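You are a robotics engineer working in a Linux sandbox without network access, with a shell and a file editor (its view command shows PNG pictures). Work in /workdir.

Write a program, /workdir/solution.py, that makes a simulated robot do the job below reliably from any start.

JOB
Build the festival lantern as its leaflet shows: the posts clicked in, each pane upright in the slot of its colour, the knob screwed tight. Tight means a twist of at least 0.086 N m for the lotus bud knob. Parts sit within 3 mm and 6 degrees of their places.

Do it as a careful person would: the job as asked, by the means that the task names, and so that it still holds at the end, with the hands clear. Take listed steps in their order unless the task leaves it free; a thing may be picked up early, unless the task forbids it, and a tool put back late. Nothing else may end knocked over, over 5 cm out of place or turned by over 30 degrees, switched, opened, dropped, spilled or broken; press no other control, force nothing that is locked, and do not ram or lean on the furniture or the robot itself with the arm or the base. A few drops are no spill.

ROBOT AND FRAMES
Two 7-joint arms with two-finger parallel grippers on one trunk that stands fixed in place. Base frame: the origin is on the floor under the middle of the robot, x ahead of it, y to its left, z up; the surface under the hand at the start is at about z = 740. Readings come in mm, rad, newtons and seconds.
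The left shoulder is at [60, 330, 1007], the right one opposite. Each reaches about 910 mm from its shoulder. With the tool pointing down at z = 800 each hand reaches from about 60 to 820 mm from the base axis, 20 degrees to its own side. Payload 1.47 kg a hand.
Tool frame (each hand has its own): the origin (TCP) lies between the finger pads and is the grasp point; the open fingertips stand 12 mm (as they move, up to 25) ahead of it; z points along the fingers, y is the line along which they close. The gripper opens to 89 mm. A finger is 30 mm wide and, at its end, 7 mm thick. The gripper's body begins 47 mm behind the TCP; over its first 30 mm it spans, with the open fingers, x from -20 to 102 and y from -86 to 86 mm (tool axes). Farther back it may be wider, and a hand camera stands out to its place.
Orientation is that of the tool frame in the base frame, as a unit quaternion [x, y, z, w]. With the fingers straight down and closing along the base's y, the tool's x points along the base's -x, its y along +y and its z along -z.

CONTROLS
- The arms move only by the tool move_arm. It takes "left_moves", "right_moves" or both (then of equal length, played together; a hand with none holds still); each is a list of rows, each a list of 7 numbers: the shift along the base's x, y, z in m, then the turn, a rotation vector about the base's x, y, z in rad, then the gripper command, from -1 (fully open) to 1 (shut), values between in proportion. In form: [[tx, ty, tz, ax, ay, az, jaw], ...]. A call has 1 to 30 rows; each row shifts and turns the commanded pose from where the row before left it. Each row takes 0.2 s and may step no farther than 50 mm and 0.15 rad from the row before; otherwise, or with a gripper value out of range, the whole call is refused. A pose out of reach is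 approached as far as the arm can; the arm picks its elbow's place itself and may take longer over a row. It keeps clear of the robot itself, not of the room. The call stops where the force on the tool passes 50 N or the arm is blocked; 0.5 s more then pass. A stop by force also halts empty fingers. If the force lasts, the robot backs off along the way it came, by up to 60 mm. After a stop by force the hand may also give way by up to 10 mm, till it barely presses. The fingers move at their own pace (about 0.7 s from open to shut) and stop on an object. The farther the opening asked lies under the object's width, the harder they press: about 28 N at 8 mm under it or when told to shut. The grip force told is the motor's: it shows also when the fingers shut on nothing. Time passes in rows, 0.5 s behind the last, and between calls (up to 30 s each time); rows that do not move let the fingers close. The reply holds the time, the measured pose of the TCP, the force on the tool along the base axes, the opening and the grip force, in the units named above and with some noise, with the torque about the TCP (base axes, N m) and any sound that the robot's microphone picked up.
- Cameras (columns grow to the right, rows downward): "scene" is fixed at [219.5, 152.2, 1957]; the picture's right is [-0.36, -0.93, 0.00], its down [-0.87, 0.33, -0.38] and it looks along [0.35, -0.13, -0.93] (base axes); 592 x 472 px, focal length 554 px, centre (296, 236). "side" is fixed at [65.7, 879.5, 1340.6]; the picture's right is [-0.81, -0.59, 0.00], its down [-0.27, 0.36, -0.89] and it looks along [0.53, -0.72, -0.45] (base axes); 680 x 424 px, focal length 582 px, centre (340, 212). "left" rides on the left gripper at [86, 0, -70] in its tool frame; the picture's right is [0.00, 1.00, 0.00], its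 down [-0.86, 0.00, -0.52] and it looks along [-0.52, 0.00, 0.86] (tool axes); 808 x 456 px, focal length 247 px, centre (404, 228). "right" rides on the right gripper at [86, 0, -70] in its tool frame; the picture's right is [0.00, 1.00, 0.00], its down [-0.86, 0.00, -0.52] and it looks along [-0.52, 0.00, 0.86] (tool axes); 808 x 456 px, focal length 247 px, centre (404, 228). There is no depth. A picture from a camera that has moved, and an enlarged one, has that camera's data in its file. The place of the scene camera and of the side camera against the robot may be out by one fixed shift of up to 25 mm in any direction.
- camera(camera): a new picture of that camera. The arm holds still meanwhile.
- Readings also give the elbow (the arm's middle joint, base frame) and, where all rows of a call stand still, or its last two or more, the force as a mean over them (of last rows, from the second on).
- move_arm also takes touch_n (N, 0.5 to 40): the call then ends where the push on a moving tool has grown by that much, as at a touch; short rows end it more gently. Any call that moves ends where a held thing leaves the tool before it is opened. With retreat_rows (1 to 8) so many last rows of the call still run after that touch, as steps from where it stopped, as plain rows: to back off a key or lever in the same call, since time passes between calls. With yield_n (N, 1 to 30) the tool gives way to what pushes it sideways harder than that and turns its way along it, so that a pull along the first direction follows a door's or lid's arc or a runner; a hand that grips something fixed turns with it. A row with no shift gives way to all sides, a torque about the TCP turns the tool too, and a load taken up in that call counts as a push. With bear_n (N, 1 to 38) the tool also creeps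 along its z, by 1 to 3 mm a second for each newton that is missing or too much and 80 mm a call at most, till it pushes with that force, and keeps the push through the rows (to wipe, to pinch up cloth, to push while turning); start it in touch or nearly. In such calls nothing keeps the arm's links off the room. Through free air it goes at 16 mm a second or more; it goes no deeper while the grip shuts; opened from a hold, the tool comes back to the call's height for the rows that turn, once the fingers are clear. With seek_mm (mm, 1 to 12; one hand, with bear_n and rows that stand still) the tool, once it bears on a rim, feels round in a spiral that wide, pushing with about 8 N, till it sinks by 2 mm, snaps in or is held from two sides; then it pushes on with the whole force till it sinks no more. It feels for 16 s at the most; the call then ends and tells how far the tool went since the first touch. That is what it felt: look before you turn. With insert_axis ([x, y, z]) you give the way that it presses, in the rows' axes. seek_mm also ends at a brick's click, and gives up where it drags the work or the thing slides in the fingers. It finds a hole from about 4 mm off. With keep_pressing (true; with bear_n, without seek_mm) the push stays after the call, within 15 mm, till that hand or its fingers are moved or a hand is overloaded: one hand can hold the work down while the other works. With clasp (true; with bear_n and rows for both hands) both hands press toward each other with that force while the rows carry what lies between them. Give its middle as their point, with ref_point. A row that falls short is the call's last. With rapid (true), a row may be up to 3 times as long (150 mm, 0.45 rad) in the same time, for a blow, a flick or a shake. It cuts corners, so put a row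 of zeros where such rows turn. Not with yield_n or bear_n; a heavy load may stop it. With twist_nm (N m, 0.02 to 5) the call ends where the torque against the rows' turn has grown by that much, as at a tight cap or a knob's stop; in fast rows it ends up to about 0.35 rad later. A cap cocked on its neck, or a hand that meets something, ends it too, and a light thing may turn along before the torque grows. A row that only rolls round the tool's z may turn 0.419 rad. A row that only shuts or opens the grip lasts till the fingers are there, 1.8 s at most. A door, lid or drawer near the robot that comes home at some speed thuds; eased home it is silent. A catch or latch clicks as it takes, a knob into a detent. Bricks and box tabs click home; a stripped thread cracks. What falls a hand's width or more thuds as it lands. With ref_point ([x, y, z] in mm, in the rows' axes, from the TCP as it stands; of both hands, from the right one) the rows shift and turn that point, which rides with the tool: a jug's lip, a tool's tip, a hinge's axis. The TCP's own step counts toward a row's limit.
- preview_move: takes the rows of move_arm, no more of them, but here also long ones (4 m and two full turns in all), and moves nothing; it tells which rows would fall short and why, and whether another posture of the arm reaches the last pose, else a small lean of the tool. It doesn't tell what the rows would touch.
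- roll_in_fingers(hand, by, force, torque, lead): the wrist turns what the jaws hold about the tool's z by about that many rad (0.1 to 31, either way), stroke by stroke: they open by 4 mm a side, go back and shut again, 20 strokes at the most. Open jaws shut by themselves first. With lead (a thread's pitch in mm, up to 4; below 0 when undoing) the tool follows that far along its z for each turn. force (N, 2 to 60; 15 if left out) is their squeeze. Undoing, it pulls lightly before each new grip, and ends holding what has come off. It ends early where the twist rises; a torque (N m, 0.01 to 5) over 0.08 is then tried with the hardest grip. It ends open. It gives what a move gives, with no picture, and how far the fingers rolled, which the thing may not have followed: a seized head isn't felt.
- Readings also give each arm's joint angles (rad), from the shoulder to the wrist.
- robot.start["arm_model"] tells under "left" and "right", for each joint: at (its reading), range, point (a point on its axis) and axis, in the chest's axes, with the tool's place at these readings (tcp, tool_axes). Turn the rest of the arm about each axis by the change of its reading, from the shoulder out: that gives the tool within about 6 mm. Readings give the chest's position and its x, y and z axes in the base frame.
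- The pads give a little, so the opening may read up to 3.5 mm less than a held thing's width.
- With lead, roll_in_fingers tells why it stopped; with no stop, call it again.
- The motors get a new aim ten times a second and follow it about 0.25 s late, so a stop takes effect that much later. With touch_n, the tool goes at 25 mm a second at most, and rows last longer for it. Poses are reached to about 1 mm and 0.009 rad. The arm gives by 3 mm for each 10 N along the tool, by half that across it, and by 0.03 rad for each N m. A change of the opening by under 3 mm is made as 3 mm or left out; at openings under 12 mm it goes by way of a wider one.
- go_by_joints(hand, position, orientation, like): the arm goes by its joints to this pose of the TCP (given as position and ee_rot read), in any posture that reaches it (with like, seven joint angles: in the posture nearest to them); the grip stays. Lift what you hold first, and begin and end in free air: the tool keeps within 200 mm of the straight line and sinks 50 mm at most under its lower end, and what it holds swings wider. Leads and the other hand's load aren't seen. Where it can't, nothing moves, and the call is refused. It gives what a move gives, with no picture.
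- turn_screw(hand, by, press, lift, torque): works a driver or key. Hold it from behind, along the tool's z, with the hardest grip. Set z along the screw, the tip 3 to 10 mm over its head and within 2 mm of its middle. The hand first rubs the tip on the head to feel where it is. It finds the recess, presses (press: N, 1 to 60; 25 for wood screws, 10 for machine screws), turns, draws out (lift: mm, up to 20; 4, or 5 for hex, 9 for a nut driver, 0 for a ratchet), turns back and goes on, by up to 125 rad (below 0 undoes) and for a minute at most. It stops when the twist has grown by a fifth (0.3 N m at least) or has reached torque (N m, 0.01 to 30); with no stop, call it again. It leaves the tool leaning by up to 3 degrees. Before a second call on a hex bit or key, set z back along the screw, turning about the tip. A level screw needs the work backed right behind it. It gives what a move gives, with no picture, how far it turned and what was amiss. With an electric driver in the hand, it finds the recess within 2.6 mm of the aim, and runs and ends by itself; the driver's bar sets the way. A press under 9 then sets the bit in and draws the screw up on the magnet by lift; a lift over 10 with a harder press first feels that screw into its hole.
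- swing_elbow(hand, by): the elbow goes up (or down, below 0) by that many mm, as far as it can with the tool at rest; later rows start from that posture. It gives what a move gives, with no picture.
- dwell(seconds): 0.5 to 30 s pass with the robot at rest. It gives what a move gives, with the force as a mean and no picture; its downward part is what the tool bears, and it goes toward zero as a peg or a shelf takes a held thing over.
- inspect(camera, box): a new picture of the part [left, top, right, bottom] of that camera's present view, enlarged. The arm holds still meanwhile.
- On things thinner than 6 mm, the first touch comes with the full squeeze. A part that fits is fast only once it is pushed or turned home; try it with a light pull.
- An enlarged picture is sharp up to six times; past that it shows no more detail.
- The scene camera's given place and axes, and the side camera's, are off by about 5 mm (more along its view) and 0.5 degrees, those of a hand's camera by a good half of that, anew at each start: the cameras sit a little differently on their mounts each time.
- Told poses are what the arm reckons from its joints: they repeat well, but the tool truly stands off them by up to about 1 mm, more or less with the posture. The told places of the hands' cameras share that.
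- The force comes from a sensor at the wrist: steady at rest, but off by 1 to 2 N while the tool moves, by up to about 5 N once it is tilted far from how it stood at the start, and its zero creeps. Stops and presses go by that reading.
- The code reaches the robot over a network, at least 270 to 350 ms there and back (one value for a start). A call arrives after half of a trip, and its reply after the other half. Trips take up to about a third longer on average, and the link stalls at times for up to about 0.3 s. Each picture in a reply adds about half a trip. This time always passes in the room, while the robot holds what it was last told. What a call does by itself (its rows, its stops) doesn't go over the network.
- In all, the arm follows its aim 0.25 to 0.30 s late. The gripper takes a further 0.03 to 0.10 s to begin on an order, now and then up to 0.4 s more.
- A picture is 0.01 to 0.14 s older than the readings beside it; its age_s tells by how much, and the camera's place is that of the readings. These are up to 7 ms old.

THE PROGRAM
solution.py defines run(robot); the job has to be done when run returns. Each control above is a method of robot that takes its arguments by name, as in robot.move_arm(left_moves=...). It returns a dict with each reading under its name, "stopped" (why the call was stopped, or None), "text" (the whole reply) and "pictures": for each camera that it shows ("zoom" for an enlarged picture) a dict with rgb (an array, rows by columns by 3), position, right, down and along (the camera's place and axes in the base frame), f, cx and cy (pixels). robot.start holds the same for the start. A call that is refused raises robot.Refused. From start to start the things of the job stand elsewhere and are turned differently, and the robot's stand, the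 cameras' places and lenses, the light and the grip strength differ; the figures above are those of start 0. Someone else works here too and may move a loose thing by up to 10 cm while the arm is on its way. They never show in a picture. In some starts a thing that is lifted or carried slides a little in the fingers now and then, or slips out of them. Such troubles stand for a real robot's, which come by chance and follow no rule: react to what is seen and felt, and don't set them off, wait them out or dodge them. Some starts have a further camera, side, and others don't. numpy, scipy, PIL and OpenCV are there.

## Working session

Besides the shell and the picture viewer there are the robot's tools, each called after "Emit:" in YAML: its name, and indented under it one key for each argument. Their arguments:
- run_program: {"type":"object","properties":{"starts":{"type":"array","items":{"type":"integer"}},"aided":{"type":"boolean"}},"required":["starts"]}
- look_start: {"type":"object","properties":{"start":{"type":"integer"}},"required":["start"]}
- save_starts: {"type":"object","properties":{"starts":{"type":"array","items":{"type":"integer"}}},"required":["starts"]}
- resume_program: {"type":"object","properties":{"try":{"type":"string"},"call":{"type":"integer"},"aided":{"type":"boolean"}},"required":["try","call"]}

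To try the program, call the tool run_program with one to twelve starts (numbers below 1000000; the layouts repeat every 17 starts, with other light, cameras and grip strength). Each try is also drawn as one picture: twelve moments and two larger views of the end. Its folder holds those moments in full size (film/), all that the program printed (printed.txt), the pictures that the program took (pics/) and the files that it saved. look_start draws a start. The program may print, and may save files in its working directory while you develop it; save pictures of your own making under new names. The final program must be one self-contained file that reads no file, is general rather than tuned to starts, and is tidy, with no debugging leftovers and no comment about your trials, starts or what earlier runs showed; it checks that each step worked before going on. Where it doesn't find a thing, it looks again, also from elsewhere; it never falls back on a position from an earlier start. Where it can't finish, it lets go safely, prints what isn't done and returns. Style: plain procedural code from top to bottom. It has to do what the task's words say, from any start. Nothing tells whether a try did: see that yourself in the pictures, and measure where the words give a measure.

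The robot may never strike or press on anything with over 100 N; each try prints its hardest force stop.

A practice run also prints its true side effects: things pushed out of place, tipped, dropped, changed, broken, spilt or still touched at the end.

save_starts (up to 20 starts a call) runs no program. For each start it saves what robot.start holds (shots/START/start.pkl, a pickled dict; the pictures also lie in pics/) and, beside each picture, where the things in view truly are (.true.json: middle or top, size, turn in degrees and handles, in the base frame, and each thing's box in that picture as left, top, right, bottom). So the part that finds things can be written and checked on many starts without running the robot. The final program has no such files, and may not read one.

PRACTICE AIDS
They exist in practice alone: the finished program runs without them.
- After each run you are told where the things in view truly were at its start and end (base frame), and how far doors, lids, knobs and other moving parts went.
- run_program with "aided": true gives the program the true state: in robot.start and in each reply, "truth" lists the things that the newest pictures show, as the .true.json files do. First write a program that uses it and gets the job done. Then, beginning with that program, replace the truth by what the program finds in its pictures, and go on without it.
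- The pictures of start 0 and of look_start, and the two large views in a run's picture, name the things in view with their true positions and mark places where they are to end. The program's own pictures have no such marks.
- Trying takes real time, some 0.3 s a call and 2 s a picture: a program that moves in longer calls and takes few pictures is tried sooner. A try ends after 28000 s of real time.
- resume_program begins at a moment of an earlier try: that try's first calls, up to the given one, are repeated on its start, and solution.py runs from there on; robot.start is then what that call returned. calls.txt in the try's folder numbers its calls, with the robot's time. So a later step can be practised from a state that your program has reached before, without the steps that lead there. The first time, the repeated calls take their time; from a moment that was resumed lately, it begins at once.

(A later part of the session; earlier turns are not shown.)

Emit:
run_program:
  starts: [63,64,65,66,67,68,69,70,71,72,73,74]

```text
start 63: the program ran to its end; ended at 2235 s after 1056 calls; force stops 0; side effects: none; picture: runs/039_start63/film.png
truly, at the start (base frame, mm): lantern base middle [637.0, -18.0, 756.0], turned -85.0 degrees; lantern lamp middle [788.0, 111.0, 790.0], turned -19.0 degrees; shadow drum middle [886.0, -172.0, 768.0], turned -4.0 degrees; carp pane middle [686.0, -206.0, 805.0], turned -102.0 degrees; star pane middle [789.0, -228.0, 805.0], turned -102.0 degrees; lotus pane middle [618.0, -191.0, 805.0], turned -102.0 degrees; moon pane middle [720.0, -213.0, 805.0], turned -102.0 degrees; hare pane middle [652.0, -198.0, 805.0], turned -102.0 degrees; drum pane middle [754.0, -220.0, 805.0], turned -102.0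 degrees; top frame middle [677.0, 385.0, 772.0], turned -136.0 degrees; lantern roof middle [590.0, -405.0, 762.0], turned 76.0 degrees; lantern post middle [610.0, 206.0, 813.0], turned -93.0 degrees; lantern post middle [650.0, 204.0, 813.0], turned -93.0 degrees; lantern post middle [690.0, 202.0, 813.0], turned -93.0 degrees; lantern post middle [609.0, 166.0, 813.0], turned -93.0 degrees; lantern post middle [649.0, 164.0, 813.0], turned -93.0 degrees
truly, at the end (base frame, mm): lantern base middle [518.0, -6.0, 756.0], turned -88.0 degrees; lantern lamp middle [518.0, -6.0, 808.0], turned -87.0 degrees; shadow drum middle [518.0, -6.0, 822.0], turned 25.0 degrees; carp pane middle [449.0, -9.0, 817.0], turned -88.0 degrees; star pane middle [486.0, -67.0, 817.0], turned 152.0 degrees; lotus pane middle [555.0, -65.0, 817.0], turned -148.0 degrees; moon pane middle [587.0, -2.0, 817.0], turned -88.0 degrees; hare pane middle [550.0, 55.0, 817.0], turned 152.0 degrees; drum pane middle [481.0, 53.0, 817.0], turned -148.0 degrees; top frame middle [518.0, -6.0, 914.0], turned -147.0 degrees; lantern roof middle [517.0, -5.0, 914.0], turned 94.0 degrees; lantern post middle [589.0, -43.0, 826.0], turned -81.0 degrees; lantern post middle [585.0, 37.0, 826.0], turned -85.0 degrees; lantern post middle [515.0, 74.0, 826.0], turned -68.0 degrees; lantern post middle [521.0, -86.0, 826.0], turned -119.0 degrees; lantern post middle [450.0, -48.0, 826.0], turned -118.0 degrees
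The lantern is built.

start 64: the program ran to its end; ended at 1825 s after 878 calls; force stops 0; side effects: none; picture: runs/039_start64/film.png
truly, at the start (base frame, mm): lantern base middle [615.0, 32.0, 756.0], turned -98.0 degrees; lantern lamp middle [772.0, 49.0, 790.0], turned 96.0 degrees; shadow drum middle [695.0, 319.0, 768.0], turned 74.0 degrees; carp pane middle [630.0, -192.0, 805.0], turned -91.0 degrees; star pane middle [735.0, -194.0, 805.0], turned -91.0 degrees; lotus pane middle [560.0, -190.0, 805.0], turned -91.0 degrees; moon pane middle [665.0, -193.0, 805.0], turned -91.0 degrees; hare pane middle [595.0, -191.0, 805.0], turned -91.0 degrees; drum pane middle [700.0, -194.0, 805.0], turned -91.0 degrees; top frame middle [630.0, 512.0, 772.0], turned -88.0 degrees; lantern roof middle [759.0, -370.0, 762.0], turned 160.0 degrees; lantern post middle [527.0, 233.0, 813.0], turned -89.0 degrees; lantern post middle [567.0, 234.0, 813.0], turned -89.0 degrees; lantern post middle [607.0, 234.0, 813.0], turned -89.0 degrees; lantern post middle [527.0, 193.0, 813.0], turned -89.0 degrees; lantern post middle [567.0, 194.0, 813.0], turned -89.0 degrees
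truly, at the end (base frame, mm): lantern base middle [513.0, 0.0, 756.0], turned -98.0 degrees; lantern lamp middle [513.0, 0.0, 808.0], turned 102.0 degrees; shadow drum middle [512.0, -1.0, 822.0], turned 47.0 degrees; carp pane middle [444.0, 9.0, 817.0], turned -98.0 degrees; star pane middle [470.0, -55.0, 817.0], turned 142.0 degrees; lotus pane middle [539.0, -64.0, 817.0], turned -158.0 degrees; moon pane middle [582.0, -10.0, 817.0], turned -98.0 degrees; hare pane middle [556.0, 53.0, 817.0], turned 142.0 degrees; drum pane middle [488.0, 64.0, 817.0], turned -158.0 degrees; top frame middle [513.0, -1.0, 914.0], turned -157.0 degrees; lantern roof middle [513.0, -1.0, 914.0], turned -157.0 degrees; lantern post middle [576.0, -50.0, 826.0], turned -91.0 degrees; lantern post middle [502.0, -80.0, 826.0], turned -91.0 degrees; lantern post middle [439.0, -31.0, 826.0], turned -79.0 degrees; lantern post middle [587.0, 30.0, 826.0], turned -102.0 degrees; lantern post middle [524.0, 79.0, 826.0], turned -102.0 degrees
The lantern is built.

start 65: the program ran to its end; ended at 2401 s after 1156 calls; force stops 0; side effects: none; picture: runs/039_start65/film.png
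truly, at the start (base frame, mm): lantern base middle [671.0, 50.0, 756.0], turned -95.0 degrees; lantern lamp middle [500.0, 223.0, 790.0], turned -8.0 degrees; shadow drum middle [458.0, 92.0, 768.0], turned -29.0 degrees; carp pane middle [708.0, -159.0, 805.0], turned -102.0 degrees; star pane middle [810.0, -180.0, 805.0], turned -102.0 degrees; lotus pane middle [639.0, -144.0, 805.0], turned -102.0 degrees; moon pane middle [742.0, -166.0, 805.0], turned -102.0 degrees; hare pane middle [673.0, -151.0, 805.0], turned -102.0 degrees; drum pane middle [776.0, -173.0, 805.0], turned -102.0 degrees; top frame middle [651.0, 404.0, 772.0], turned 143.0 degrees; lantern roof middle [643.0, -374.0, 762.0], turned 9.0 degrees; lantern post middle [563.0, 243.0, 813.0], turned -86.0 degrees; lantern post middle [603.0, 246.0, 813.0], turned -86.0 degrees; lantern post middle [643.0, 248.0, 813.0], turned -86.0 degrees; lantern post middle [566.0, 203.0, 813.0], turned -86.0 degrees; lantern post middle [605.0, 206.0, 813.0], turned -86.0 degrees
truly, at the end (base frame, mm): lantern base middle [515.0, 1.0, 756.0], turned -96.0 degrees; lantern lamp middle [515.0, 1.0, 808.0], turned -32.0 degrees; shadow drum middle [514.0, 1.0, 822.0], turned -51.0 degrees; carp pane middle [447.0, 9.0, 817.0], turned -96.0 degrees; star pane middle [474.0, -55.0, 817.0], turned 145.0 degrees; lotus pane middle [543.0, -63.0, 817.0], turned 24.0 degrees; moon pane middle [584.0, -7.0, 817.0], turned -96.0 degrees; hare pane middle [556.0, 57.0, 817.0], turned 144.0 degrees; drum pane middle [488.0, 64.0, 817.0], turned -156.0 degrees; top frame middle [515.0, 1.0, 914.0], turned 85.0 degrees; lantern roof middle [514.0, 0.0, 914.0], turned 25.0 degrees; lantern post middle [580.0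, -46.0, 826.0], turned -88.0 degrees; lantern post middle [588.0, 33.0, 826.0], turned -87.0 degrees; lantern post middle [524.0, 80.0, 826.0], turned -65.0 degrees; lantern post middle [507.0, -79.0, 826.0], turned -119.0 degrees; lantern post middle [442.0, -32.0, 826.0], turned -119.0 degrees
The lantern is built.

start 66: the program ran to its end; ended at 1645 s after 803 calls; force stops 0; side effects: none; picture: runs/039_start66/film.png
truly, at the start (base frame, mm): lantern base middle [663.0, -8.0, 756.0], turned -101.0 degrees; lantern lamp middle [845.0, 60.0, 790.0], turned -122.0 degrees; shadow drum middle [464.0, 8.0, 768.0], turned -7.0 degrees; carp pane middle [637.0, -213.0, 805.0], turned -91.0 degrees; star pane middle [742.0, -215.0, 805.0], turned -91.0 degrees; lotus pane middle [567.0, -212.0, 805.0], turned -91.0 degrees; moon pane middle [672.0, -214.0, 805.0], turned -91.0 degrees; hare pane middle [602.0, -212.0, 805.0], turned -91.0 degrees; drum pane middle [707.0, -215.0, 805.0], turned -91.0 degrees; top frame middle [617.0, 380.0, 772.0], turned -172.0 degrees; lantern roof middle [588.0, -405.0, 762.0], turned 44.0 degrees; lantern post middle [613.0, 229.0, 813.0], turned -104.0 degrees; lantern post middle [651.0, 219.0, 813.0], turned -104.0 degrees; lantern post middle [690.0, 209.0, 813.0], turned -104.0 degrees; lantern post middle [603.0, 190.0, 813.0], turned -104.0 degrees; lantern post middle [641.0, 180.0, 813.0], turned -104.0 degrees
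truly, at the end (base frame, mm): lantern base middle [513.0, -4.0, 756.0], turned -102.0 degrees; lantern lamp middle [514.0, -4.0, 808.0], turned -166.0 degrees; shadow drum middle [513.0, -4.0, 822.0], turned -11.0 degrees; carp pane middle [445.0, 10.0, 817.0], turned -101.0 degrees; star pane middle [467.0, -56.0, 817.0], turned 139.0 degrees; lotus pane middle [535.0, -70.0, 817.0], turned -162.0 degrees; moon pane middle [581.0, -19.0, 817.0], turned -102.0 degrees; hare pane middle [559.0, 47.0, 817.0], turned 139.0 degrees; drum pane middle [491.0, 61.0, 817.0], turned -162.0 degrees; top frame middle [513.0, -4.0, 914.0], turned 139.0 degrees; lantern roof middle [513.0, -4.0, 914.0], turned 78.0 degrees; lantern post middle [589.0, 21.0, 826.0], turned -124.0 degrees; lantern post middle [529.0, 74.0, 826.0], turned -124.0 degrees; lantern post middle [453.0, 49.0, 826.0], turned -124.0 degrees; lantern post middle [573.0, -57.0, 826.0], turned -88.0 degrees; lantern post middle [497.0, -83.0, 826.0], turned -94.0 degrees
The lantern is built.

start 67: the program ran to its end; ended at 2120 s after 1049 calls; force stops 0; side effects: none; picture: runs/039_start67/film.png
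truly, at the start (base frame, mm): lantern base middle [629.0, 53.0, 756.0], turned 104.0 degrees; lantern lamp middle [486.0, -114.0, 790.0], turned 105.0 degrees; shadow drum middle [847.0, 36.0, 768.0], turned 59.0 degrees; carp pane middle [673.0, -140.0, 805.0], turned -90.0 degrees; star pane middle [778.0, -140.0, 805.0], turned -90.0 degrees; lotus pane middle [603.0, -140.0, 805.0], turned -90.0 degrees; moon pane middle [708.0, -140.0, 805.0], turned -90.0 degrees; hare pane middle [638.0, -140.0, 805.0], turned -90.0 degrees; drum pane middle [743.0, -140.0, 805.0], turned -90.0 degrees; top frame middle [703.0, 442.0, 772.0], turned -61.0 degrees; lantern roof middle [587.0, -383.0, 762.0], turned -157.0 degrees; lantern post middle [623.0, 275.0, 813.0], turned -88.0 degrees; lantern post middle [663.0, 277.0, 813.0], turned -88.0 degrees; lantern post middle [703.0, 278.0, 813.0], turned -88.0 degrees; lantern post middle [625.0, 235.0, 813.0], turned -88.0 degrees; lantern post middle [665.0, 237.0, 813.0], turned -88.0 degrees
truly, at the end (base frame, mm): lantern base middle [499.0, 18.0, 756.0], turned 103.0 degrees; lantern lamp middle [500.0, 18.0, 808.0], turned 105.0 degrees; shadow drum middle [499.0, 18.0, 822.0], turned 31.0 degrees; carp pane middle [567.0, 34.0, 817.0], turned -77.0 degrees; star pane middle [520.0, 85.0, 817.0], turned 163.0 degrees; lotus pane middle [453.0, 70.0, 817.0], turned -138.0 degrees; moon pane middle [432.0, 3.0, 817.0], turned -77.0 degrees; hare pane middle [480.0, -48.0, 817.0], turned 163.0 degrees; drum pane middle [547.0, -32.0, 817.0], turned 43.0 degrees; top frame middle [499.0, 18.0, 914.0], turned -136.0 degrees; lantern roof middle [500.0, 18.0, 914.0], turned -136.0 degrees; lantern post middle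 [576.0, -5.0, 826.0], turned -84.0 degrees; lantern post middle [558.0, 73.0, 826.0], turned -82.0 degrees; lantern post middle [482.0, 96.0, 826.0], turned -69.0 degrees; lantern post middle [517.0, -59.0, 826.0], turned -113.0 degrees; lantern post middle [441.0, -36.0, 826.0], turned -123.0 degrees
The lantern is built.

start 68: the program ran to its end; ended at 1911 s after 996 calls; force stops 0; side effects: none; picture: runs/039_start68/film.png
truly, at the start (base frame, mm): lantern base middle [665.0, -49.0, 756.0], turned -99.0 degrees; lantern lamp middle [495.0, -113.0, 790.0], turned -7.0 degrees; shadow drum middle [849.0, -13.0, 768.0], turned -159.0 degrees; carp pane middle [695.0, -237.0, 805.0], turned -85.0 degrees; star pane middle [800.0, -228.0, 805.0], turned -85.0 degrees; lotus pane middle [626.0, -243.0, 805.0], turned -85.0 degrees; moon pane middle [730.0, -234.0, 805.0], turned -85.0 degrees; hare pane middle [661.0, -240.0, 805.0], turned -85.0 degrees; drum pane middle [765.0, -231.0, 805.0], turned -85.0 degrees; top frame middle [579.0, 365.0, 772.0], turned 167.0 degrees; lantern roof middle [574.0, -524.0, 762.0], turned 31.0 degrees; lantern post middle [598.0, 175.0, 813.0], turned -79.0 degrees; lantern post middle [638.0, 183.0, 813.0], turned -79.0 degrees; lantern post middle [677.0, 191.0, 813.0], turned -79.0 degrees; lantern post middle [606.0, 136.0, 813.0], turned -79.0 degrees; lantern post middle [646.0, 144.0, 813.0], turned -79.0 degrees
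truly, at the end (base frame, mm): lantern base middle [506.0, -17.0, 756.0], turned -100.0 degrees; lantern lamp middle [506.0, -17.0, 808.0], turned -11.0 degrees; shadow drum middle [506.0, -17.0, 822.0], turned -177.0 degrees; carp pane middle [438.0, -4.0, 817.0], turned -100.0 degrees; star pane middle [461.0, -69.0, 817.0], turned 141.0 degrees; lotus pane middle [529.0, -82.0, 817.0], turned -160.0 degrees; moon pane middle [574.0, -29.0, 817.0], turned -100.0 degrees; hare pane middle [551.0, 36.0, 817.0], turned 140.0 degrees; drum pane middle [482.0, 48.0, 817.0], turned -160.0 degrees; top frame middle [506.0, -17.0, 914.0], turned 140.0 degrees; lantern roof middle [505.0, -17.0, 914.0], turned 79.0 degrees; lantern post middle [567.0, -68.0, 826.0], turned -86.0 degrees; lantern post middle [492.0, -95.0, 826.0], turned -101.0 degrees; lantern post middle [431.0, -44.0, 826.0], turned -84.0 degrees; lantern post middle [581.0, 10.0, 826.0], turned -85.0 degrees; lantern post middle [520.0, 62.0, 826.0], turned -85.0 degrees
The lantern is built.

start 69: the program ran to its end; ended at 1801 s after 908 calls; force stops 0; side effects: none; picture: runs/039_start69/film.png
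truly, at the start (base frame, mm): lantern base middle [612.0, -111.0, 756.0], turned -78.0 degrees; lantern lamp middle [783.0, -28.0, 790.0], turned 53.0 degrees; shadow drum middle [887.0, -209.0, 768.0], turned 171.0 degrees; carp pane middle [664.0, -299.0, 805.0], turned -91.0 degrees; star pane middle [769.0, -300.0, 805.0], turned -91.0 degrees; lotus pane middle [594.0, -298.0, 805.0], turned -91.0 degrees; moon pane middle [699.0, -300.0, 805.0], turned -91.0 degrees; hare pane middle [629.0, -299.0, 805.0], turned -91.0 degrees; drum pane middle [734.0, -300.0, 805.0], turned -91.0 degrees; top frame middle [616.0, 284.0, 772.0], turned -106.0 degrees; lantern roof middle [674.0, -514.0, 762.0], turned 21.0 degrees; lantern post middle [593.0, 101.0, 813.0], turned -95.0 degrees; lantern post middle [633.0, 98.0, 813.0], turned -95.0 degrees; lantern post middle [673.0, 95.0, 813.0], turned -95.0 degrees; lantern post middle [590.0, 62.0, 813.0], turned -95.0 degrees; lantern post middle [629.0, 58.0, 813.0], turned -95.0 degrees
truly, at the end (base frame, mm): lantern base middle [461.0, -65.0, 756.0], turned -79.0 degrees; lantern lamp middle [462.0, -65.0, 808.0], turned 41.0 degrees; shadow drum middle [462.0, -66.0, 822.0], turned 165.0 degrees; carp pane middle [393.0, -77.0, 817.0], turned -79.0 degrees; star pane middle [440.0, -130.0, 817.0], turned 161.0 degrees; lotus pane middle [506.0, -118.0, 817.0], turned -140.0 degrees; moon pane middle [529.0, -51.0, 817.0], turned -79.0 degrees; hare pane middle [484.0, 1.0, 817.0], turned 160.0 degrees; drum pane middle [416.0, -12.0, 817.0], turned -140.0 degrees; top frame middle [462.0, -65.0, 914.0], turned -139.0 degrees; lantern roof middle [462.0, -66.0, 914.0], turned 102.0 degrees; lantern post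 middle [537.0, -91.0, 826.0], turned -85.0 degrees; lantern post middle [522.0, -13.0, 826.0], turned -84.0 degrees; lantern post middle [446.0, 14.0, 826.0], turned -71.0 degrees; lantern post middle [476.0, -143.0, 826.0], turned -97.0 degrees; lantern post middle [401.0, -117.0, 826.0], turned -124.0 degrees
The lantern is built.

start 70: the program ran to its end; ended at 1771 s after 866 calls; force stops 0; side effects: none; picture: runs/039_start70/film.png
truly, at the start (base frame, mm): lantern base middle [527.0, -4.0, 756.0], turned 175.0 degrees; lantern lamp middle [723.0, -84.0, 790.0], turned 30.0 degrees; shadow drum middle [851.0, -113.0, 768.0], turned -71.0 degrees; carp pane middle [643.0, -163.0, 805.0], turned -92.0 degrees; star pane middle [748.0, -167.0, 805.0], turned -92.0 degrees; lotus pane middle [573.0, -160.0, 805.0], turned -92.0 degrees; moon pane middle [678.0, -164.0, 805.0], turned -92.0 degrees; hare pane middle [608.0, -161.0, 805.0], turned -92.0 degrees; drum pane middle [713.0, -166.0, 805.0], turned -92.0 degrees; top frame middle [524.0, 340.0, 772.0], turned 171.0 degrees; lantern roof middle [635.0, -391.0, 762.0], turned -34.0 degrees; lantern post middle [610.0, 205.0, 813.0], turned -90.0 degrees; lantern post middle [650.0, 205.0, 813.0], turned -90.0 degrees; lantern post middle [690.0, 205.0, 813.0], turned -90.0 degrees; lantern post middle [610.0, 165.0, 813.0], turned -90.0 degrees; lantern post middle [650.0, 165.0, 813.0], turned -90.0 degrees
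truly, at the end (base frame, mm): lantern base middle [527.0, -4.0, 756.0], turned 175.0 degrees; lantern lamp middle [527.0, -4.0, 808.0], turned 36.0 degrees; shadow drum middle [527.0, -4.0, 822.0], turned -46.0 degrees; carp pane middle [534.0, 65.0, 817.0], turned 174.0 degrees; star pane middle [464.0, -33.0, 817.0], turned -65.0 degrees; lotus pane middle [584.0, -44.0, 817.0], turned -126.0 degrees; moon pane middle [521.0, -73.0, 817.0], turned 174.0 degrees; hare pane middle [470.0, 36.0, 817.0], turned -126.0 degrees; drum pane middle [590.0, 24.0, 817.0], turned -66.0 degrees; top frame middle [527.0, -4.0, 914.0], turned 115.0 degrees; lantern roof middle [527.0, -5.0, 914.0], turned -4.0 degrees; lantern post middle [607.0, -11.0, 826.0], turned -85.0 degrees; lantern post middle [573.0, 61.0, 826.0], turned -78.0 degrees; lantern post middle [494.0, 69.0, 826.0], turned -68.0 degrees; lantern post middle [561.0, -77.0, 826.0], turned -111.0 degrees; lantern post middle [481.0, -69.0, 826.0], turned -126.0 degrees
The lantern is built.

start 71: the program ran to its end; ended at 1729 s after 833 calls; force stops 0; side effects: none; picture: runs/039_start71/film.png
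truly, at the start (base frame, mm): lantern base middle [620.0, -61.0, 756.0], turned 8.0 degrees; lantern lamp middle [856.0, -230.0, 790.0], turned 134.0 degrees; shadow drum middle [877.0, -326.0, 768.0], turned -79.0 degrees; carp pane middle [627.0, -233.0, 805.0], turned -93.0 degrees; star pane middle [731.0, -238.0, 805.0], turned -93.0 degrees; lotus pane middle [557.0, -230.0, 805.0], turned -93.0 degrees; moon pane middle [662.0, -234.0, 805.0], turned -93.0 degrees; hare pane middle [592.0, -231.0, 805.0], turned -93.0 degrees; drum pane middle [697.0, -236.0, 805.0], turned -93.0 degrees; top frame middle [646.0, 317.0, 772.0], turned -65.0 degrees; lantern roof middle [633.0, -424.0, 762.0], turned -14.0 degrees; lantern post middle [566.0, 158.0, 813.0], turned -91.0 degrees; lantern post middle [606.0, 157.0, 813.0], turned -91.0 degrees; lantern post middle [646.0, 156.0, 813.0], turned -91.0 degrees; lantern post middle [565.0, 118.0, 813.0], turned -91.0 degrees; lantern post middle [605.0, 117.0, 813.0], turned -91.0 degrees
truly, at the end (base frame, mm): lantern base middle [483.0, -44.0, 756.0], turned 7.0 degrees; lantern lamp middle [484.0, -45.0, 808.0], turned 111.0 degrees; shadow drum middle [483.0, -45.0, 822.0], turned -72.0 degrees; carp pane middle [492.0, -113.0, 817.0], turned -173.0 degrees; star pane middle [548.0, -70.0, 817.0], turned -113.0 degrees; lotus pane middle [538.0, -2.0, 817.0], turned 127.0 degrees; moon pane middle [475.0, 25.0, 817.0], turned -173.0 degrees; hare pane middle [419.0, -17.0, 817.0], turned -113.0 degrees; drum pane middle [428.0, -86.0, 817.0], turned 127.0 degrees; top frame middle [484.0, -44.0, 914.0], turned -112.0 degrees; lantern roof middle [483.0, -45.0, 914.0], turned 7.0 degrees; lantern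 post middle [531.0, -108.0, 826.0], turned -95.0 degrees; lantern post middle [452.0, -118.0, 826.0], turned -99.0 degrees; lantern post middle [404.0, -54.0, 826.0], turned -87.0 degrees; lantern post middle [563.0, -34.0, 826.0], turned -115.0 degrees; lantern post middle [515.0, 30.0, 826.0], turned -115.0 degrees
The lantern is built.

start 72: the program ran to its end; ended at 1962 s after 966 calls; force stops 0; side effects: none; picture: runs/039_start72/film.png
truly, at the start (base frame, mm): lantern base middle [632.0, -16.0, 756.0], turned -87.0 degrees; lantern lamp middle [487.0, -39.0, 790.0], turned -176.0 degrees; shadow drum middle [476.0, -163.0, 768.0], turned 68.0 degrees; carp pane middle [687.0, -217.0, 805.0], turned -86.0 degrees; star pane middle [792.0, -210.0, 805.0], turned -86.0 degrees; lotus pane middle [617.0, -222.0, 805.0], turned -86.0 degrees; moon pane middle [722.0, -215.0, 805.0], turned -86.0 degrees; hare pane middle [652.0, -219.0, 805.0], turned -86.0 degrees; drum pane middle [757.0, -212.0, 805.0], turned -86.0 degrees; top frame middle [642.0, 423.0, 772.0], turned -164.0 degrees; lantern roof middle [811.0, -426.0, 762.0], turned 138.0 degrees; lantern post middle [571.0, 202.0, 813.0], turned -75.0 degrees; lantern post middle [610.0, 212.0, 813.0], turned -75.0 degrees; lantern post middle [648.0, 222.0, 813.0], turned -75.0 degrees; lantern post middle [581.0, 163.0, 813.0], turned -75.0 degrees; lantern post middle [620.0, 173.0, 813.0], turned -75.0 degrees
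truly, at the end (base frame, mm): lantern base middle [508.0, -13.0, 756.0], turned -88.0 degrees; lantern lamp middle [508.0, -13.0, 808.0], turned 178.0 degrees; shadow drum middle [508.0, -14.0, 822.0], turned 55.0 degrees; carp pane middle [439.0, -15.0, 817.0], turned -88.0 degrees; star pane middle [475.0, -75.0, 817.0], turned 151.0 degrees; lotus pane middle [545.0, -72.0, 817.0], turned -149.0 degrees; moon pane middle [577.0, -12.0, 817.0], turned -88.0 degrees; hare pane middle [542.0, 47.0, 817.0], turned 152.0 degrees; drum pane middle [470.0, 45.0, 817.0], turned -149.0 degrees; top frame middle [508.0, -14.0, 914.0], turned 152.0 degrees; lantern roof middle [507.0, -14.0, 914.0], turned 152.0 degrees; lantern post middle [578.0, -51.0, 826.0], turned -82.0 degrees; lantern post middle [576.0, 29.0, 826.0], turned -82.0 degrees; lantern post middle [505.0, 67.0, 826.0], turned -70.0 degrees; lantern post middle [510.0, -93.0, 826.0], turned -106.0 degrees; lantern post middle [440.0, -55.0, 826.0], turned -107.0 degrees
The lantern is built.

start 73: the program ran to its end; ended at 1862 s after 918 calls; force stops 0; side effects: none; picture: runs/039_start73/film.png
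truly, at the start (base frame, mm): lantern base middle [663.0, -66.0, 756.0], turned -92.0 degrees; lantern lamp middle [509.0, 8.0, 790.0], turned 125.0 degrees; shadow drum middle [435.0, -8.0, 768.0], turned -173.0 degrees; carp pane middle [673.0, -240.0, 805.0], turned -90.0 degrees; star pane middle [778.0, -240.0, 805.0], turned -90.0 degrees; lotus pane middle [603.0, -240.0, 805.0], turned -90.0 degrees; moon pane middle [708.0, -240.0, 805.0], turned -90.0 degrees; hare pane middle [638.0, -240.0, 805.0], turned -90.0 degrees; drum pane middle [743.0, -240.0, 805.0], turned -90.0 degrees; top frame middle [586.0, 295.0, 772.0], turned 8.0 degrees; lantern roof middle [707.0, -480.0, 762.0], turned -57.0 degrees; lantern post middle [618.0, 136.0, 813.0], turned -99.0 degrees; lantern post middle [657.0, 130.0, 813.0], turned -99.0 degrees; lantern post middle [697.0, 123.0, 813.0], turned -99.0 degrees; lantern post middle [612.0, 96.0, 813.0], turned -99.0 degrees; lantern post middle [651.0, 90.0, 813.0], turned -99.0 degrees
truly, at the end (base frame, mm): lantern base middle [491.0, -45.0, 756.0], turned -93.0 degrees; lantern lamp middle [491.0, -45.0, 808.0], turned 87.0 degrees; shadow drum middle [491.0, -46.0, 822.0], turned 145.0 degrees; carp pane middle [422.0, -41.0, 817.0], turned -94.0 degrees; star pane middle [453.0, -102.0, 817.0], turned 147.0 degrees; lotus pane middle [523.0, -106.0, 817.0], turned -154.0 degrees; moon pane middle [560.0, -48.0, 817.0], turned -94.0 degrees; hare pane middle [529.0, 13.0, 817.0], turned 146.0 degrees; drum pane middle [460.0, 17.0, 817.0], turned -154.0 degrees; top frame middle [491.0, -45.0, 914.0], turned -33.0 degrees; lantern roof middle [491.0, -45.0, 914.0], turned -33.0 degrees; lantern post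 middle [558.0, -89.0, 826.0], turned -95.0 degrees; lantern post middle [562.0, -9.0, 826.0], turned -80.0 degrees; lantern post middle [495.0, 35.0, 826.0], turned -67.0 degrees; lantern post middle [486.0, -125.0, 826.0], turned -127.0 degrees; lantern post middle [419.0, -81.0, 826.0], turned -127.0 degrees
The lantern is built.

start 74: the program ran to its end; ended at 2690 s after 1133 calls; force stops 38, the hardest at 80 N; side effects: none; picture: runs/039_start74/film.png
truly, at the start (base frame, mm): lantern base middle [589.0, 57.0, 756.0], turned -78.0 degrees; lantern lamp middle [566.0, 325.0, 790.0], turned 18.0 degrees; shadow drum middle [776.0, -38.0, 768.0], turned 29.0 degrees; carp pane middle [600.0, -161.0, 805.0], turned -75.0 degrees; star pane middle [702.0, -134.0, 805.0], turned -75.0 degrees; lotus pane middle [532.0, -178.0, 805.0], turned -75.0 degrees; moon pane middle [634.0, -152.0, 805.0], turned -75.0 degrees; hare pane middle [566.0, -169.0, 805.0], turned -75.0 degrees; drum pane middle [668.0, -143.0, 805.0], turned -75.0 degrees; top frame middle [606.0, 500.0, 772.0], turned 131.0 degrees; lantern roof middle [717.0, -413.0, 762.0], turned -78.0 degrees; lantern post middle [636.0, 274.0, 813.0], turned -72.0 degrees; lantern post middle [674.0, 287.0, 813.0], turned -72.0 degrees; lantern post middle [712.0, 299.0, 813.0], turned -72.0 degrees; lantern post middle [649.0, 236.0, 813.0], turned -72.0 degrees; lantern post middle [687.0, 249.0, 813.0], turned -72.0 degrees
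truly, at the end (base frame, mm): lantern base middle [463.0, 21.0, 756.0], turned -103.0 degrees; lantern lamp middle [463.0, 21.0, 808.0], turned -36.0 degrees; shadow drum middle [463.0, 21.0, 822.0], turned -5.0 degrees; carp pane middle [401.0, 35.0, 817.0], turned -103.0 degrees; star pane middle [411.0, -34.0, 817.0], turned 137.0 degrees; lotus pane middle [484.0, -48.0, 817.0], turned -163.0 degrees; moon pane middle [524.0, 7.0, 817.0], turned -103.0 degrees; hare pane middle [506.0, 67.0, 817.0], turned 137.0 degrees; drum pane middle [445.0, 81.0, 817.0], turned -163.0 degrees; top frame middle [394.0, -482.0, 772.0], turned -32.0 degrees; lantern roof middle [394.0, -482.0, 772.0], turned 156.0 degrees; lantern post middle [521.0, -34.0, 826.0], turned -110.0 degrees; lantern post middle [539.0, 44.0, 826.0], turned -112.0 degrees; lantern post middle [481.0, 99.0, 826.0], turned -129.0 degrees; lantern post middle [445.0, -57.0, 826.0], turned -121.0 degrees; lantern post middle [386.0, -2.0, 826.0], turned -132.0 degrees
Not done: setting the panes upright, and what follows.
```

```bash
cd /workdir; ls runs/039_start74 | head; cat runs/039_start74/printed.txt; head -5 runs/039_start74/calls.txt | cut -c1-250; wc -l runs/039_start74/calls.txt; grep -n -i "force\|stop" runs/039_start74/calls.txt | head -20 | cut -c1-200
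```

```text
calls.txt
film
film.png
pics
printed.txt
solution.py
Not done: setting the panes upright, and what follows.
1 3.9 s go_by_joints
2 7.7 s go_by_joints
3 8.1 s camera
4 9.6 s inspect
5 11.2 s inspect
1133 runs/039_start74/calls.txt
```

View /workdir/runs/039_start74/film.png

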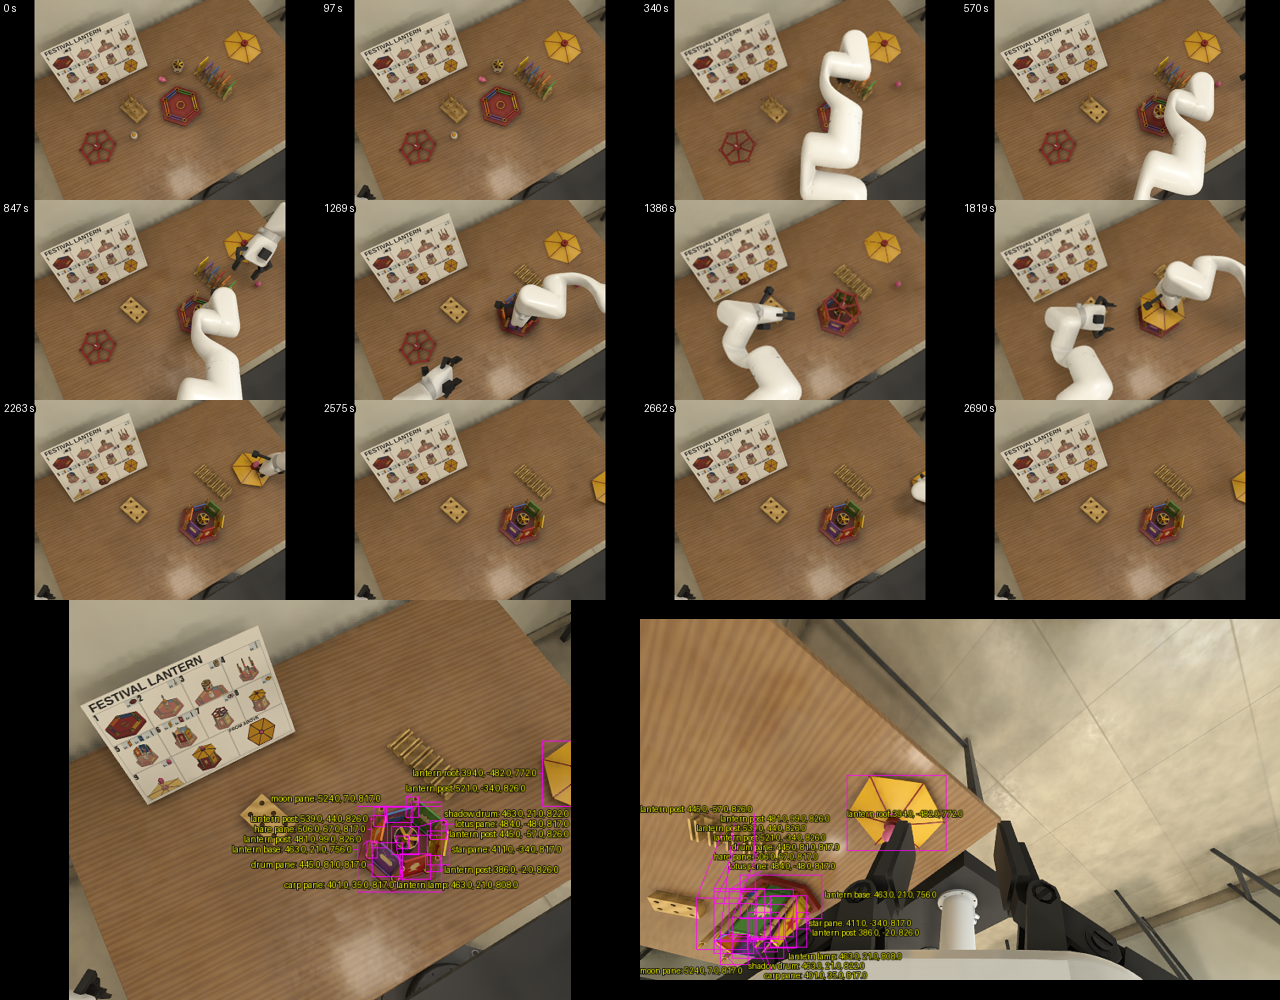

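```bash
cd /workdir && awk '$2>1380' runs/039_start74/calls.txt | awk '{printf "%s:%d:%s ", $1,$2,substr($4,1,4)} END{print ""}' | fold -w 4000 | cut -c1-7000; ls runs/039_start74/pics | tail -150 | grep png | tr '\n' ' '; ls runs/039_start74/film
```

```text
737:1381:move 738:1381:insp 739:1386:move 740:1386:insp 741:1391:move 742:1391:insp 743:1395:move 744:1399:move 745:1400:insp 746:1406:move 747:1406:insp 748:1413:move 749:1416:move 750:1417:move 751:1427:came 752:1433:move 753:1434:move 754:1435:insp 755:1436:move 756:1440:move 757:1442:move 758:1443:move 759:1450:move 760:1451:move 761:1454:move 762:1455:came 763:1455:insp 764:1456:insp 765:1458:move 766:1460:move 767:1461:came 768:1461:insp 769:1463:move 770:1464:move 771:1465:move 772:1466:move 773:1467:move 774:1468:move 775:1469:move 776:1470:move 777:1471:move 778:1472:move 779:1474:move 780:1475:move 781:1476:move 782:1477:move 783:1478:move 784:1479:move 785:1480:move 786:1481:move 787:1482:move 788:1483:move 789:1485:move 790:1486:move 791:1487:move 792:1488:move 793:1489:move 794:1490:move 795:1491:move 796:1492:move 797:1493:move 798:1494:move 799:1495:move 800:1497:move 801:1498:move 802:1501:move 803:1503:move 804:1504:move 805:1508:move 806:1508:came 807:1509:insp 808:1509:insp 809:1512:move 810:1514:move 811:1514:came 812:1515:insp 813:1516:move 814:1518:move 815:1519:move 816:1520:move 817:1521:move 818:1522:move 819:1523:move 820:1524:move 821:1525:move 822:1526:move 823:1528:move 824:1532:move 825:1533:move 826:1535:move 827:1535:insp 828:1535:insp 829:1540:move 830:1546:move 831:1547:insp 832:1547:insp 833:1551:move 834:1552:insp 835:1558:move 836:1558:insp 837:1565:move 838:1565:insp 839:1569:move 840:1573:move 841:1573:insp 842:1579:move 843:1579:insp 844:1585:move 845:1595:came 846:1601:move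 847:1601:insp 848:1602:move 849:1606:move 850:1607:move 851:1609:move 852:1610:move 853:1616:move 854:1617:move 855:1622:move 856:1622:came 857:1622:insp 858:1623:insp 859:1625:move 860:1626:move 861:1627:came 862:1627:insp 863:1629:move 864:1630:move 865:1631:move 866:1632:move 867:1633:move 868:1634:move 869:1635:move 870:1637:move 871:1637:came 872:1638:insp 873:1638:insp 874:1645:roll 875:1647:move 876:1647:insp 877:1648:insp 878:1649:move 879:1651:move 880:1713:roll 881:1715:move 882:1715:insp 883:1716:insp 884:1717:move 885:1718:move 886:1779:roll 887:1781:move 888:1781:insp 889:1782:insp 890:1784:move 891:1785:move 892:1818:roll 893:1819:move 894:1820:insp 895:1820:insp 896:1822:move 897:1823:move 898:1824:insp 899:1824:insp 900:1829:move 901:1835:move 902:1835:insp 903:1836:insp 904:1840:move 905:1840:insp 906:1846:move 907:1847:insp 908:1853:move 909:1853:insp 910:1857:move 911:1861:move 912:1862:insp 913:1868:move 914:1868:insp 915:1875:move 916:1878:move 917:1879:move 918:1897:move 919:1898:move 920:1898:insp 921:1900:move 922:1903:move 923:1905:move 924:1975:roll 925:1976:move 926:1976:insp 927:1977:insp 928:1979:move 929:1980:move 930:2053:roll 931:2055:move 932:2061:move 933:2062:move 934:2065:go_b 935:2073:move 936:2077:move 937:2078:move 938:2089:move 939:2091:move 940:2093:move 941:2094:move 942:2096:move 943:2099:move 944:2100:move 945:2102:move 946:2103:move 947:2106:move 948:2107:move 949:2111:move 950:2114:move 951:2118:move 952:2119:move 953:2123:move 954:2124:move 955:2129:move 956:2134:move 957:2138:move 958:2139:move 959:2145:move 960:2151:move 961:2156:move 962:2161:move 963:2167:move 964:2171:move 965:2173:move 966:2174:move 967:2177:move 968:2179:move 969:2184:move 970:2190:move 971:2196:move 972:2203:move 973:2206:move 974:2208:move 975:2214:move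 976:2221:move 977:2222:move 978:2229:move 979:2231:move 980:2232:move 981:2239:move 982:2241:move 983:2244:move 984:2246:move 985:2250:move 986:2252:move 987:2256:move 988:2258:move 989:2262:move 990:2263:came 991:2264:insp 992:2265:insp 993:2270:move 994:2273:go_b 995:2273:insp 996:2274:insp 997:2278:move 998:2278:insp 999:2283:move 1000:2283:insp 1001:2290:move 1002:2292:move 1003:2293:insp 1004:2299:move 1005:2306:move 1006:2306:insp 1007:2314:move 1008:2315:move 1009:2316:insp 1010:2323:move 1011:2326:move 1012:2359:move 1013:2359:insp 1014:2360:came 1015:2361:came 1016:2362:came 1017:2364:insp 1018:2365:came 1019:2371:move 1020:2371:insp 102
1:2372:insp 1022:2377:move 1023:2377:insp 1024:2384:move 1025:2385:move 1026:2386:insp 1027:2393:move 1028:2396:move 1029:2397:move 1030:2397:insp 1031:2401:move 1032:2402:move 1033:2406:move 1034:2407:insp 1035:2410:move 1036:2411:insp 1037:2416:move 1038:2447:came 1039:2448:insp 1040:2449:insp 1041:2449:insp 1042:2455:move 1043:2456:move 1044:2456:insp 1045:2463:move 1046:2463:insp 1047:2466:move 1048:2467:insp 1049:2471:move 1050:2478:move 1051:2482:move 1052:2483:move 1053:2483:insp 1054:2490:move 1055:2494:move 1056:2495:move 1057:2501:move 1058:2502:move 1059:2503:insp 1060:2509:move 1061:2510:move 1062:2544:move 1063:2545:insp 1064:2546:move 1065:2549:move 1066:2550:move 1067:2551:move 1068:2553:move 1069:2558:move 1070:2566:move 1071:2567:move 1072:2571:move 1073:2572:move 1074:2573:move 1075:2574:insp 1076:2574:came 1077:2580:move 1078:2580:insp 1079:2582:move 1080:2585:move 1081:2586:move 1082:2588:move 1083:2589:came 1084:2595:move 1085:2596:move 1086:2596:insp 1087:2598:move 1088:2601:move 1089:2602:move 1090:2604:move 1091:2604:came 1092:2610:move 1093:2610:insp 1094:2612:move 1095:2616:move 1096:2617:move 1097:2619:move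 1098:2619:came 1099:2623:move 1100:2624:insp 1101:2626:move 1102:2629:move 1103:2630:move 1104:2632:move 1105:2633:came 1106:2637:move 1107:2638:insp 1108:2640:move 1109:2644:move 1110:2645:move 1111:2646:move 1112:2647:came 1113:2653:move 1114:2653:insp 1115:2655:move 1116:2658:move 1117:2659:move 1118:2661:move 1119:2661:came 1120:2664:move 1121:2665:insp 1122:2667:move 1123:2670:move 1124:2671:move 1125:2673:move 1126:2673:came 1127:2676:move 1128:2677:insp 1129:2678:move 1130:2682:move 1131:2683:move 1132:2684:move 1133:2690:move 
741_zoom.png 744_zoom.png 745_zoom.png 746_scene.png 747_scene.png 749_zoom.png 750_zoom.png 751_zoom.png 752_scene.png 754_zoom.png 761_left.png 762_zoom.png 763_zoom.png 765_left.png 766_zoom.png 781_zoom.png 782_zoom.png 786_zoom.png 787_zoom.png 789_zoom.png 792_zoom.png 794_zoom.png 797_zoom.png 799_zoom.png 803_scene.png 806_zoom.png 814_right.png 815_zoom.png 816_zoom.png 819_right.png 820_zoom.png 859_right.png 860_zoom.png 861_zoom.png 864_right.png 865_zoom.png 880_zoom.png 881_zoom.png 884_zoom.png 885_zoom.png 887_zoom.png 889_zoom.png 891_zoom.png 894_zoom.png 896_zoom.png 899_scene.png 901_zoom.png 910_right.png 911_zoom.png 912_zoom.png 915_right.png 916_zoom.png 925_right.png 926_zoom.png 927_zoom.png 930_zoom.png 931_zoom.png 937_zoom.png 938_zoom.png 943_zoom.png 944_zoom.png 950_zoom.png 951_zoom.png 954_zoom.png 955_zoom.png 958_zoom.png 959_zoom.png 961_zoom.png 963_zoom.png 965_zoom.png 968_zoom.png 970_zoom.png 976_zoom.png 983_zoom.png 984_zoom.png 00_0s.png
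01_97s.png
02_340s.png
03_570s.png
04_847s.png
05_1269s.png
06_1386s.png
07_1819s.png
08_2263s.png
09_2575s.png
10_2662s.png
11_2690s.png
```

```bash
cd /workdir && cat src/90_job.py
```

```text
# ---------------------------------------------------------------- the job

def put_back(thing, stations):
    """Frees the hand of a thing that could not be put where it should go."""
    hand = thing["host"]
    for station in stations + way_stations(thing)[:3]:
        if thing["host"] == hand and thing["grip"]["places"] and put(thing, station, 0.0):
            release(thing, station, hand)
    if thing["host"] == hand:
        lay_down(thing)


def make_room(thing):
    """Moves a neighbour of a part that no grip can get at to another place in their holder."""
    def apart(pose):
        return norm(pose[0] - thing["pose"][0])

    for other in sorted(riders(thing["host"]), key=lambda other: -lean_of(other)):
        places = [station for station in way_stations(other) if apart(seat_pose(station)) > 60]
        if other is not thing and apart(other["pose"]) < 60 and plan_move(other, places):
            return bring(other, places)
    return False


def carry_on(thing, goals):
    """Carries a thing one hop nearer to the goals. Gives the station where a hand now holds it."""
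    hop = plan_move(thing, goals)
    if hop is None:
        if thing["host"] in ("rack", "block"):
            make_room(thing)
        elif thing["host"] is None and not fetch(thing):
            shove(thing)
        return None
    station, hand, grip, angle, end_angle = hop
    start = thing["station"] if thing["host"] else table_station(at_rest(thing, thing["pose"]))
    back = [] if thing["host"] or is_askew(thing) else [start]
    thing["stations"] = [start, station or goals[0]]
    if take(thing, hand, grip, angle) and (station or pass_over(thing, goals[0])) \
            and put(thing, station or goals[0], end_angle):
        return station or goals[0]
    thing["failures"].append((hand, grip["cost"]))
    if thing["host"] in HANDS:
        put_back(thing, back)
    return None


def bring(thing, goals, fasten=None):
    """Brings a thing to one of the goals, by way of other places if it takes another grip.
    fasten is what remains to be done there before the hand lets go."""
    for _ in range(10):
        refresh()
        if not find_missing():
            return False
        if not fasten and any(sits_at(thing, goal) for goal in goals):
            return True
        if fasten and is_at(thing, goals[0]):
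            station = goals[0] if take_hold(thing, goals[0]) else None
        else:
            station = carry_on(thing, goals)
        if station:
            hand, arrived = thing["host"], any(station is goal for goal in goals)
            fast = arrived and fasten is not None and fasten(thing, station)
            if release(thing, station, hand) and arrived and not fasten or fast:
                return True
    return False


def slide_base():
    """Draws the base along the table to where both hands reach all round it."""
    base = THINGS["base"]
    for _ in range(4):
        refresh()
        start = base["pose"][0]
        if max(norm((start - shoulder(hand))[:2]) for hand in HANDS) < 590:
            return True
        others = cKDTree(skin_of(known_things(family(base)))[:, :2])
        spots = SITE + grid(span(100, 10), span(60, 10), [0])
        way = start + np.linspace(0.2, 1, 9)[:, None, None] * (spots - start)
        room = others.query(way[..., :2])[0] - 108
        far = np.max([norm((spots - shoulder(hand))[:, :2]) for hand in HANDS], axis=0)
        merit = (0.3 * room[-1].clip(max=50) - far.clip(min=560) - 0.1 * norm(spots - start)
                 - 1000 * (room.min(0) < min(6, others.query(start[:2])[0] - 109)))
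        spot = spots[merit.argmax()]
        if norm(spot - start) < 12:
            return True
        hand, grip, angle = plan_slide(base, spot)
        if hand is None:
            return False
        if grasp(base, hand, grip, angle):
            aim = STATE["aim"][hand]
            shift = (spot - base["pose"][0]) * (1, 1, 0) + 0.5 * UP
            play(hand, straight(aim, shifted(aim, shift), 10))
            let_go(hand, grip["opening"])
            set_pose(base, at_rest(base, base["pose"]))
            look_at(base, hand)
    return False


def upright_spots(thing):
    return [station for station in way_stations(thing) if is_upright(station["seat"])]


def stand_knob():
    """Stands the knob up while there is room round it, if a grip can get at it yet."""
    knob = THINGS["knob"]
    if not is_upright(knob["pose"]) and plan_move(knob, upright_spots(knob)):
        bring(knob, upright_spots(knob))


def mount(stations):
    """Brings the named parts to their stations, unless they are there."""
    return all(is_at(THINGS[name], station) or bring(THINGS[name], [station])
               for name, station in stations.items())


def set_pane(pane, slot):
    """Brings a pane to its slot, and straightens it as long as it tips there."""
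    for _ in range(5):
        if not bring(pane, [slot]):
            return False
        if lean_of(pane) < 3 * DEG:
            break
        straighten(pane)
    return True


def set_panes_upright(slots):
    """Straightens the panes till all stand plumb: one that leans would tip at the next jolt."""
    for plumb in np.linspace(1.1, 1.8, 15) * DEG:
        refresh()
        if not look_over_panes():
            continue
        pane = max(of_kind("pane"), key=lean_of)
        if lean_of(pane) < plumb:
            return True
        straighten(pane)
        if not set_pane(pane, slots[pane["colour"]]):
            return False
    return look_over_panes() and max(map(lean_of, of_kind("pane"))) < 2.5 * DEG


def open_lantern():
    """Takes knob, roof and frame off, as far as they are on, and stands them on the table."""
    knob = THINGS["knob"]
    for _ in range(3):
        hand = knob["host"] == "roof" and take_hold(knob, knob["station"])
        if hand and unscrew(knob, knob["station"]):
            put_back(knob, upright_spots(knob))
        elif hand:
            release(knob, knob["station"], hand)
    return knob["host"] != "roof" and all(
        cover["host"] is None or bring(cover, upright_spots(cover))
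        for cover in (THINGS["roof"], THINGS["frame"]))


def close_lantern(slots):
    """Puts frame, roof and knob on. If a pane tips meanwhile, they come off again and it is set
    upright. Gives the step that is left undone."""
    covers = {"frame": make_station("base", (142 * UP, LEVEL), 12, 24, 95),
              "roof": make_station("frame", (10 * UP, LEVEL), 32, 60, 110, 2.5, foot=22),
              "knob": make_station("roof", (44 * UP, LEVEL), 10, 25, 25, 7.7, steepest=0)}
    for tries_left in (3, 2, 1, 0):
        if not (open_lantern() and set_panes_upright(slots)):
            break
        for name, station in covers.items():
            if not bring(THINGS[name], [station], screw if name == "knob" else None):
                return f"the {name}"
            if (tries_left or name == "knob") and not panes_stand():
                break
        else:
            return None
    return "setting the panes upright"


def build():
    """The leaflet's steps in their order. Gives the first that is left undone."""
    if not survey():
        return "finding the parts"
    stand_knob()
    light = {"lamp": make_station("base", (PLATE * UP, LEVEL), 7.6, 26, 28),
             "drum": make_station("lamp", (38 * UP, LEVEL), 18, 72, 32, 2.5, foot=38)}
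    if not mount(light):
        return "the lamp and its shadow drum"
    slide_base()
    stand_knob()
    sockets = [make_station("base", socket, 13.6, 145, 20, 6.0, steepest=0) for socket in SOCKETS]
    sockets.sort(key=lambda socket: -norm(seat_pose(socket)[0] - shoulder("left")))
    for socket in sockets:
        post = min(of_kind("post"), key=lambda post: (post["host"] == "base",
                                                      norm(post["pose"][0] - shoulder("left"))))
        if not (bring(post, [socket], press) and mount(light)):
            return "the posts"
    slots = {colour: make_station("base", STATE["slots"][colour], 13.0, 148, 40, 6.0)
             for colour in PANE_ORDER}
    for colour, slot in slots.items():
        pane = next(pane for pane in of_kind("pane") if pane["colour"] == colour)
        if not (set_pane(pane, slot) and mount(light)):
            return f"the {colour} pane"
    return close_lantern(slots)


def run(robot):
    take_stock(robot)
    for hand in HANDS:
        go_by_joints(hand, parking_pose(hand))
    try:
        undone = build()
    except (robot.Refused, ValueError, IndexError, cv2.error) as error:
        undone = f"the step at hand ({error})"
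    for hand in HANDS:
        for thing in riders(hand):
            lay_down(thing)
    for hand in HANDS:
        park(hand)
    print("The lantern is built." if undone is None else f"Not done: {undone}, and what follows.")
```

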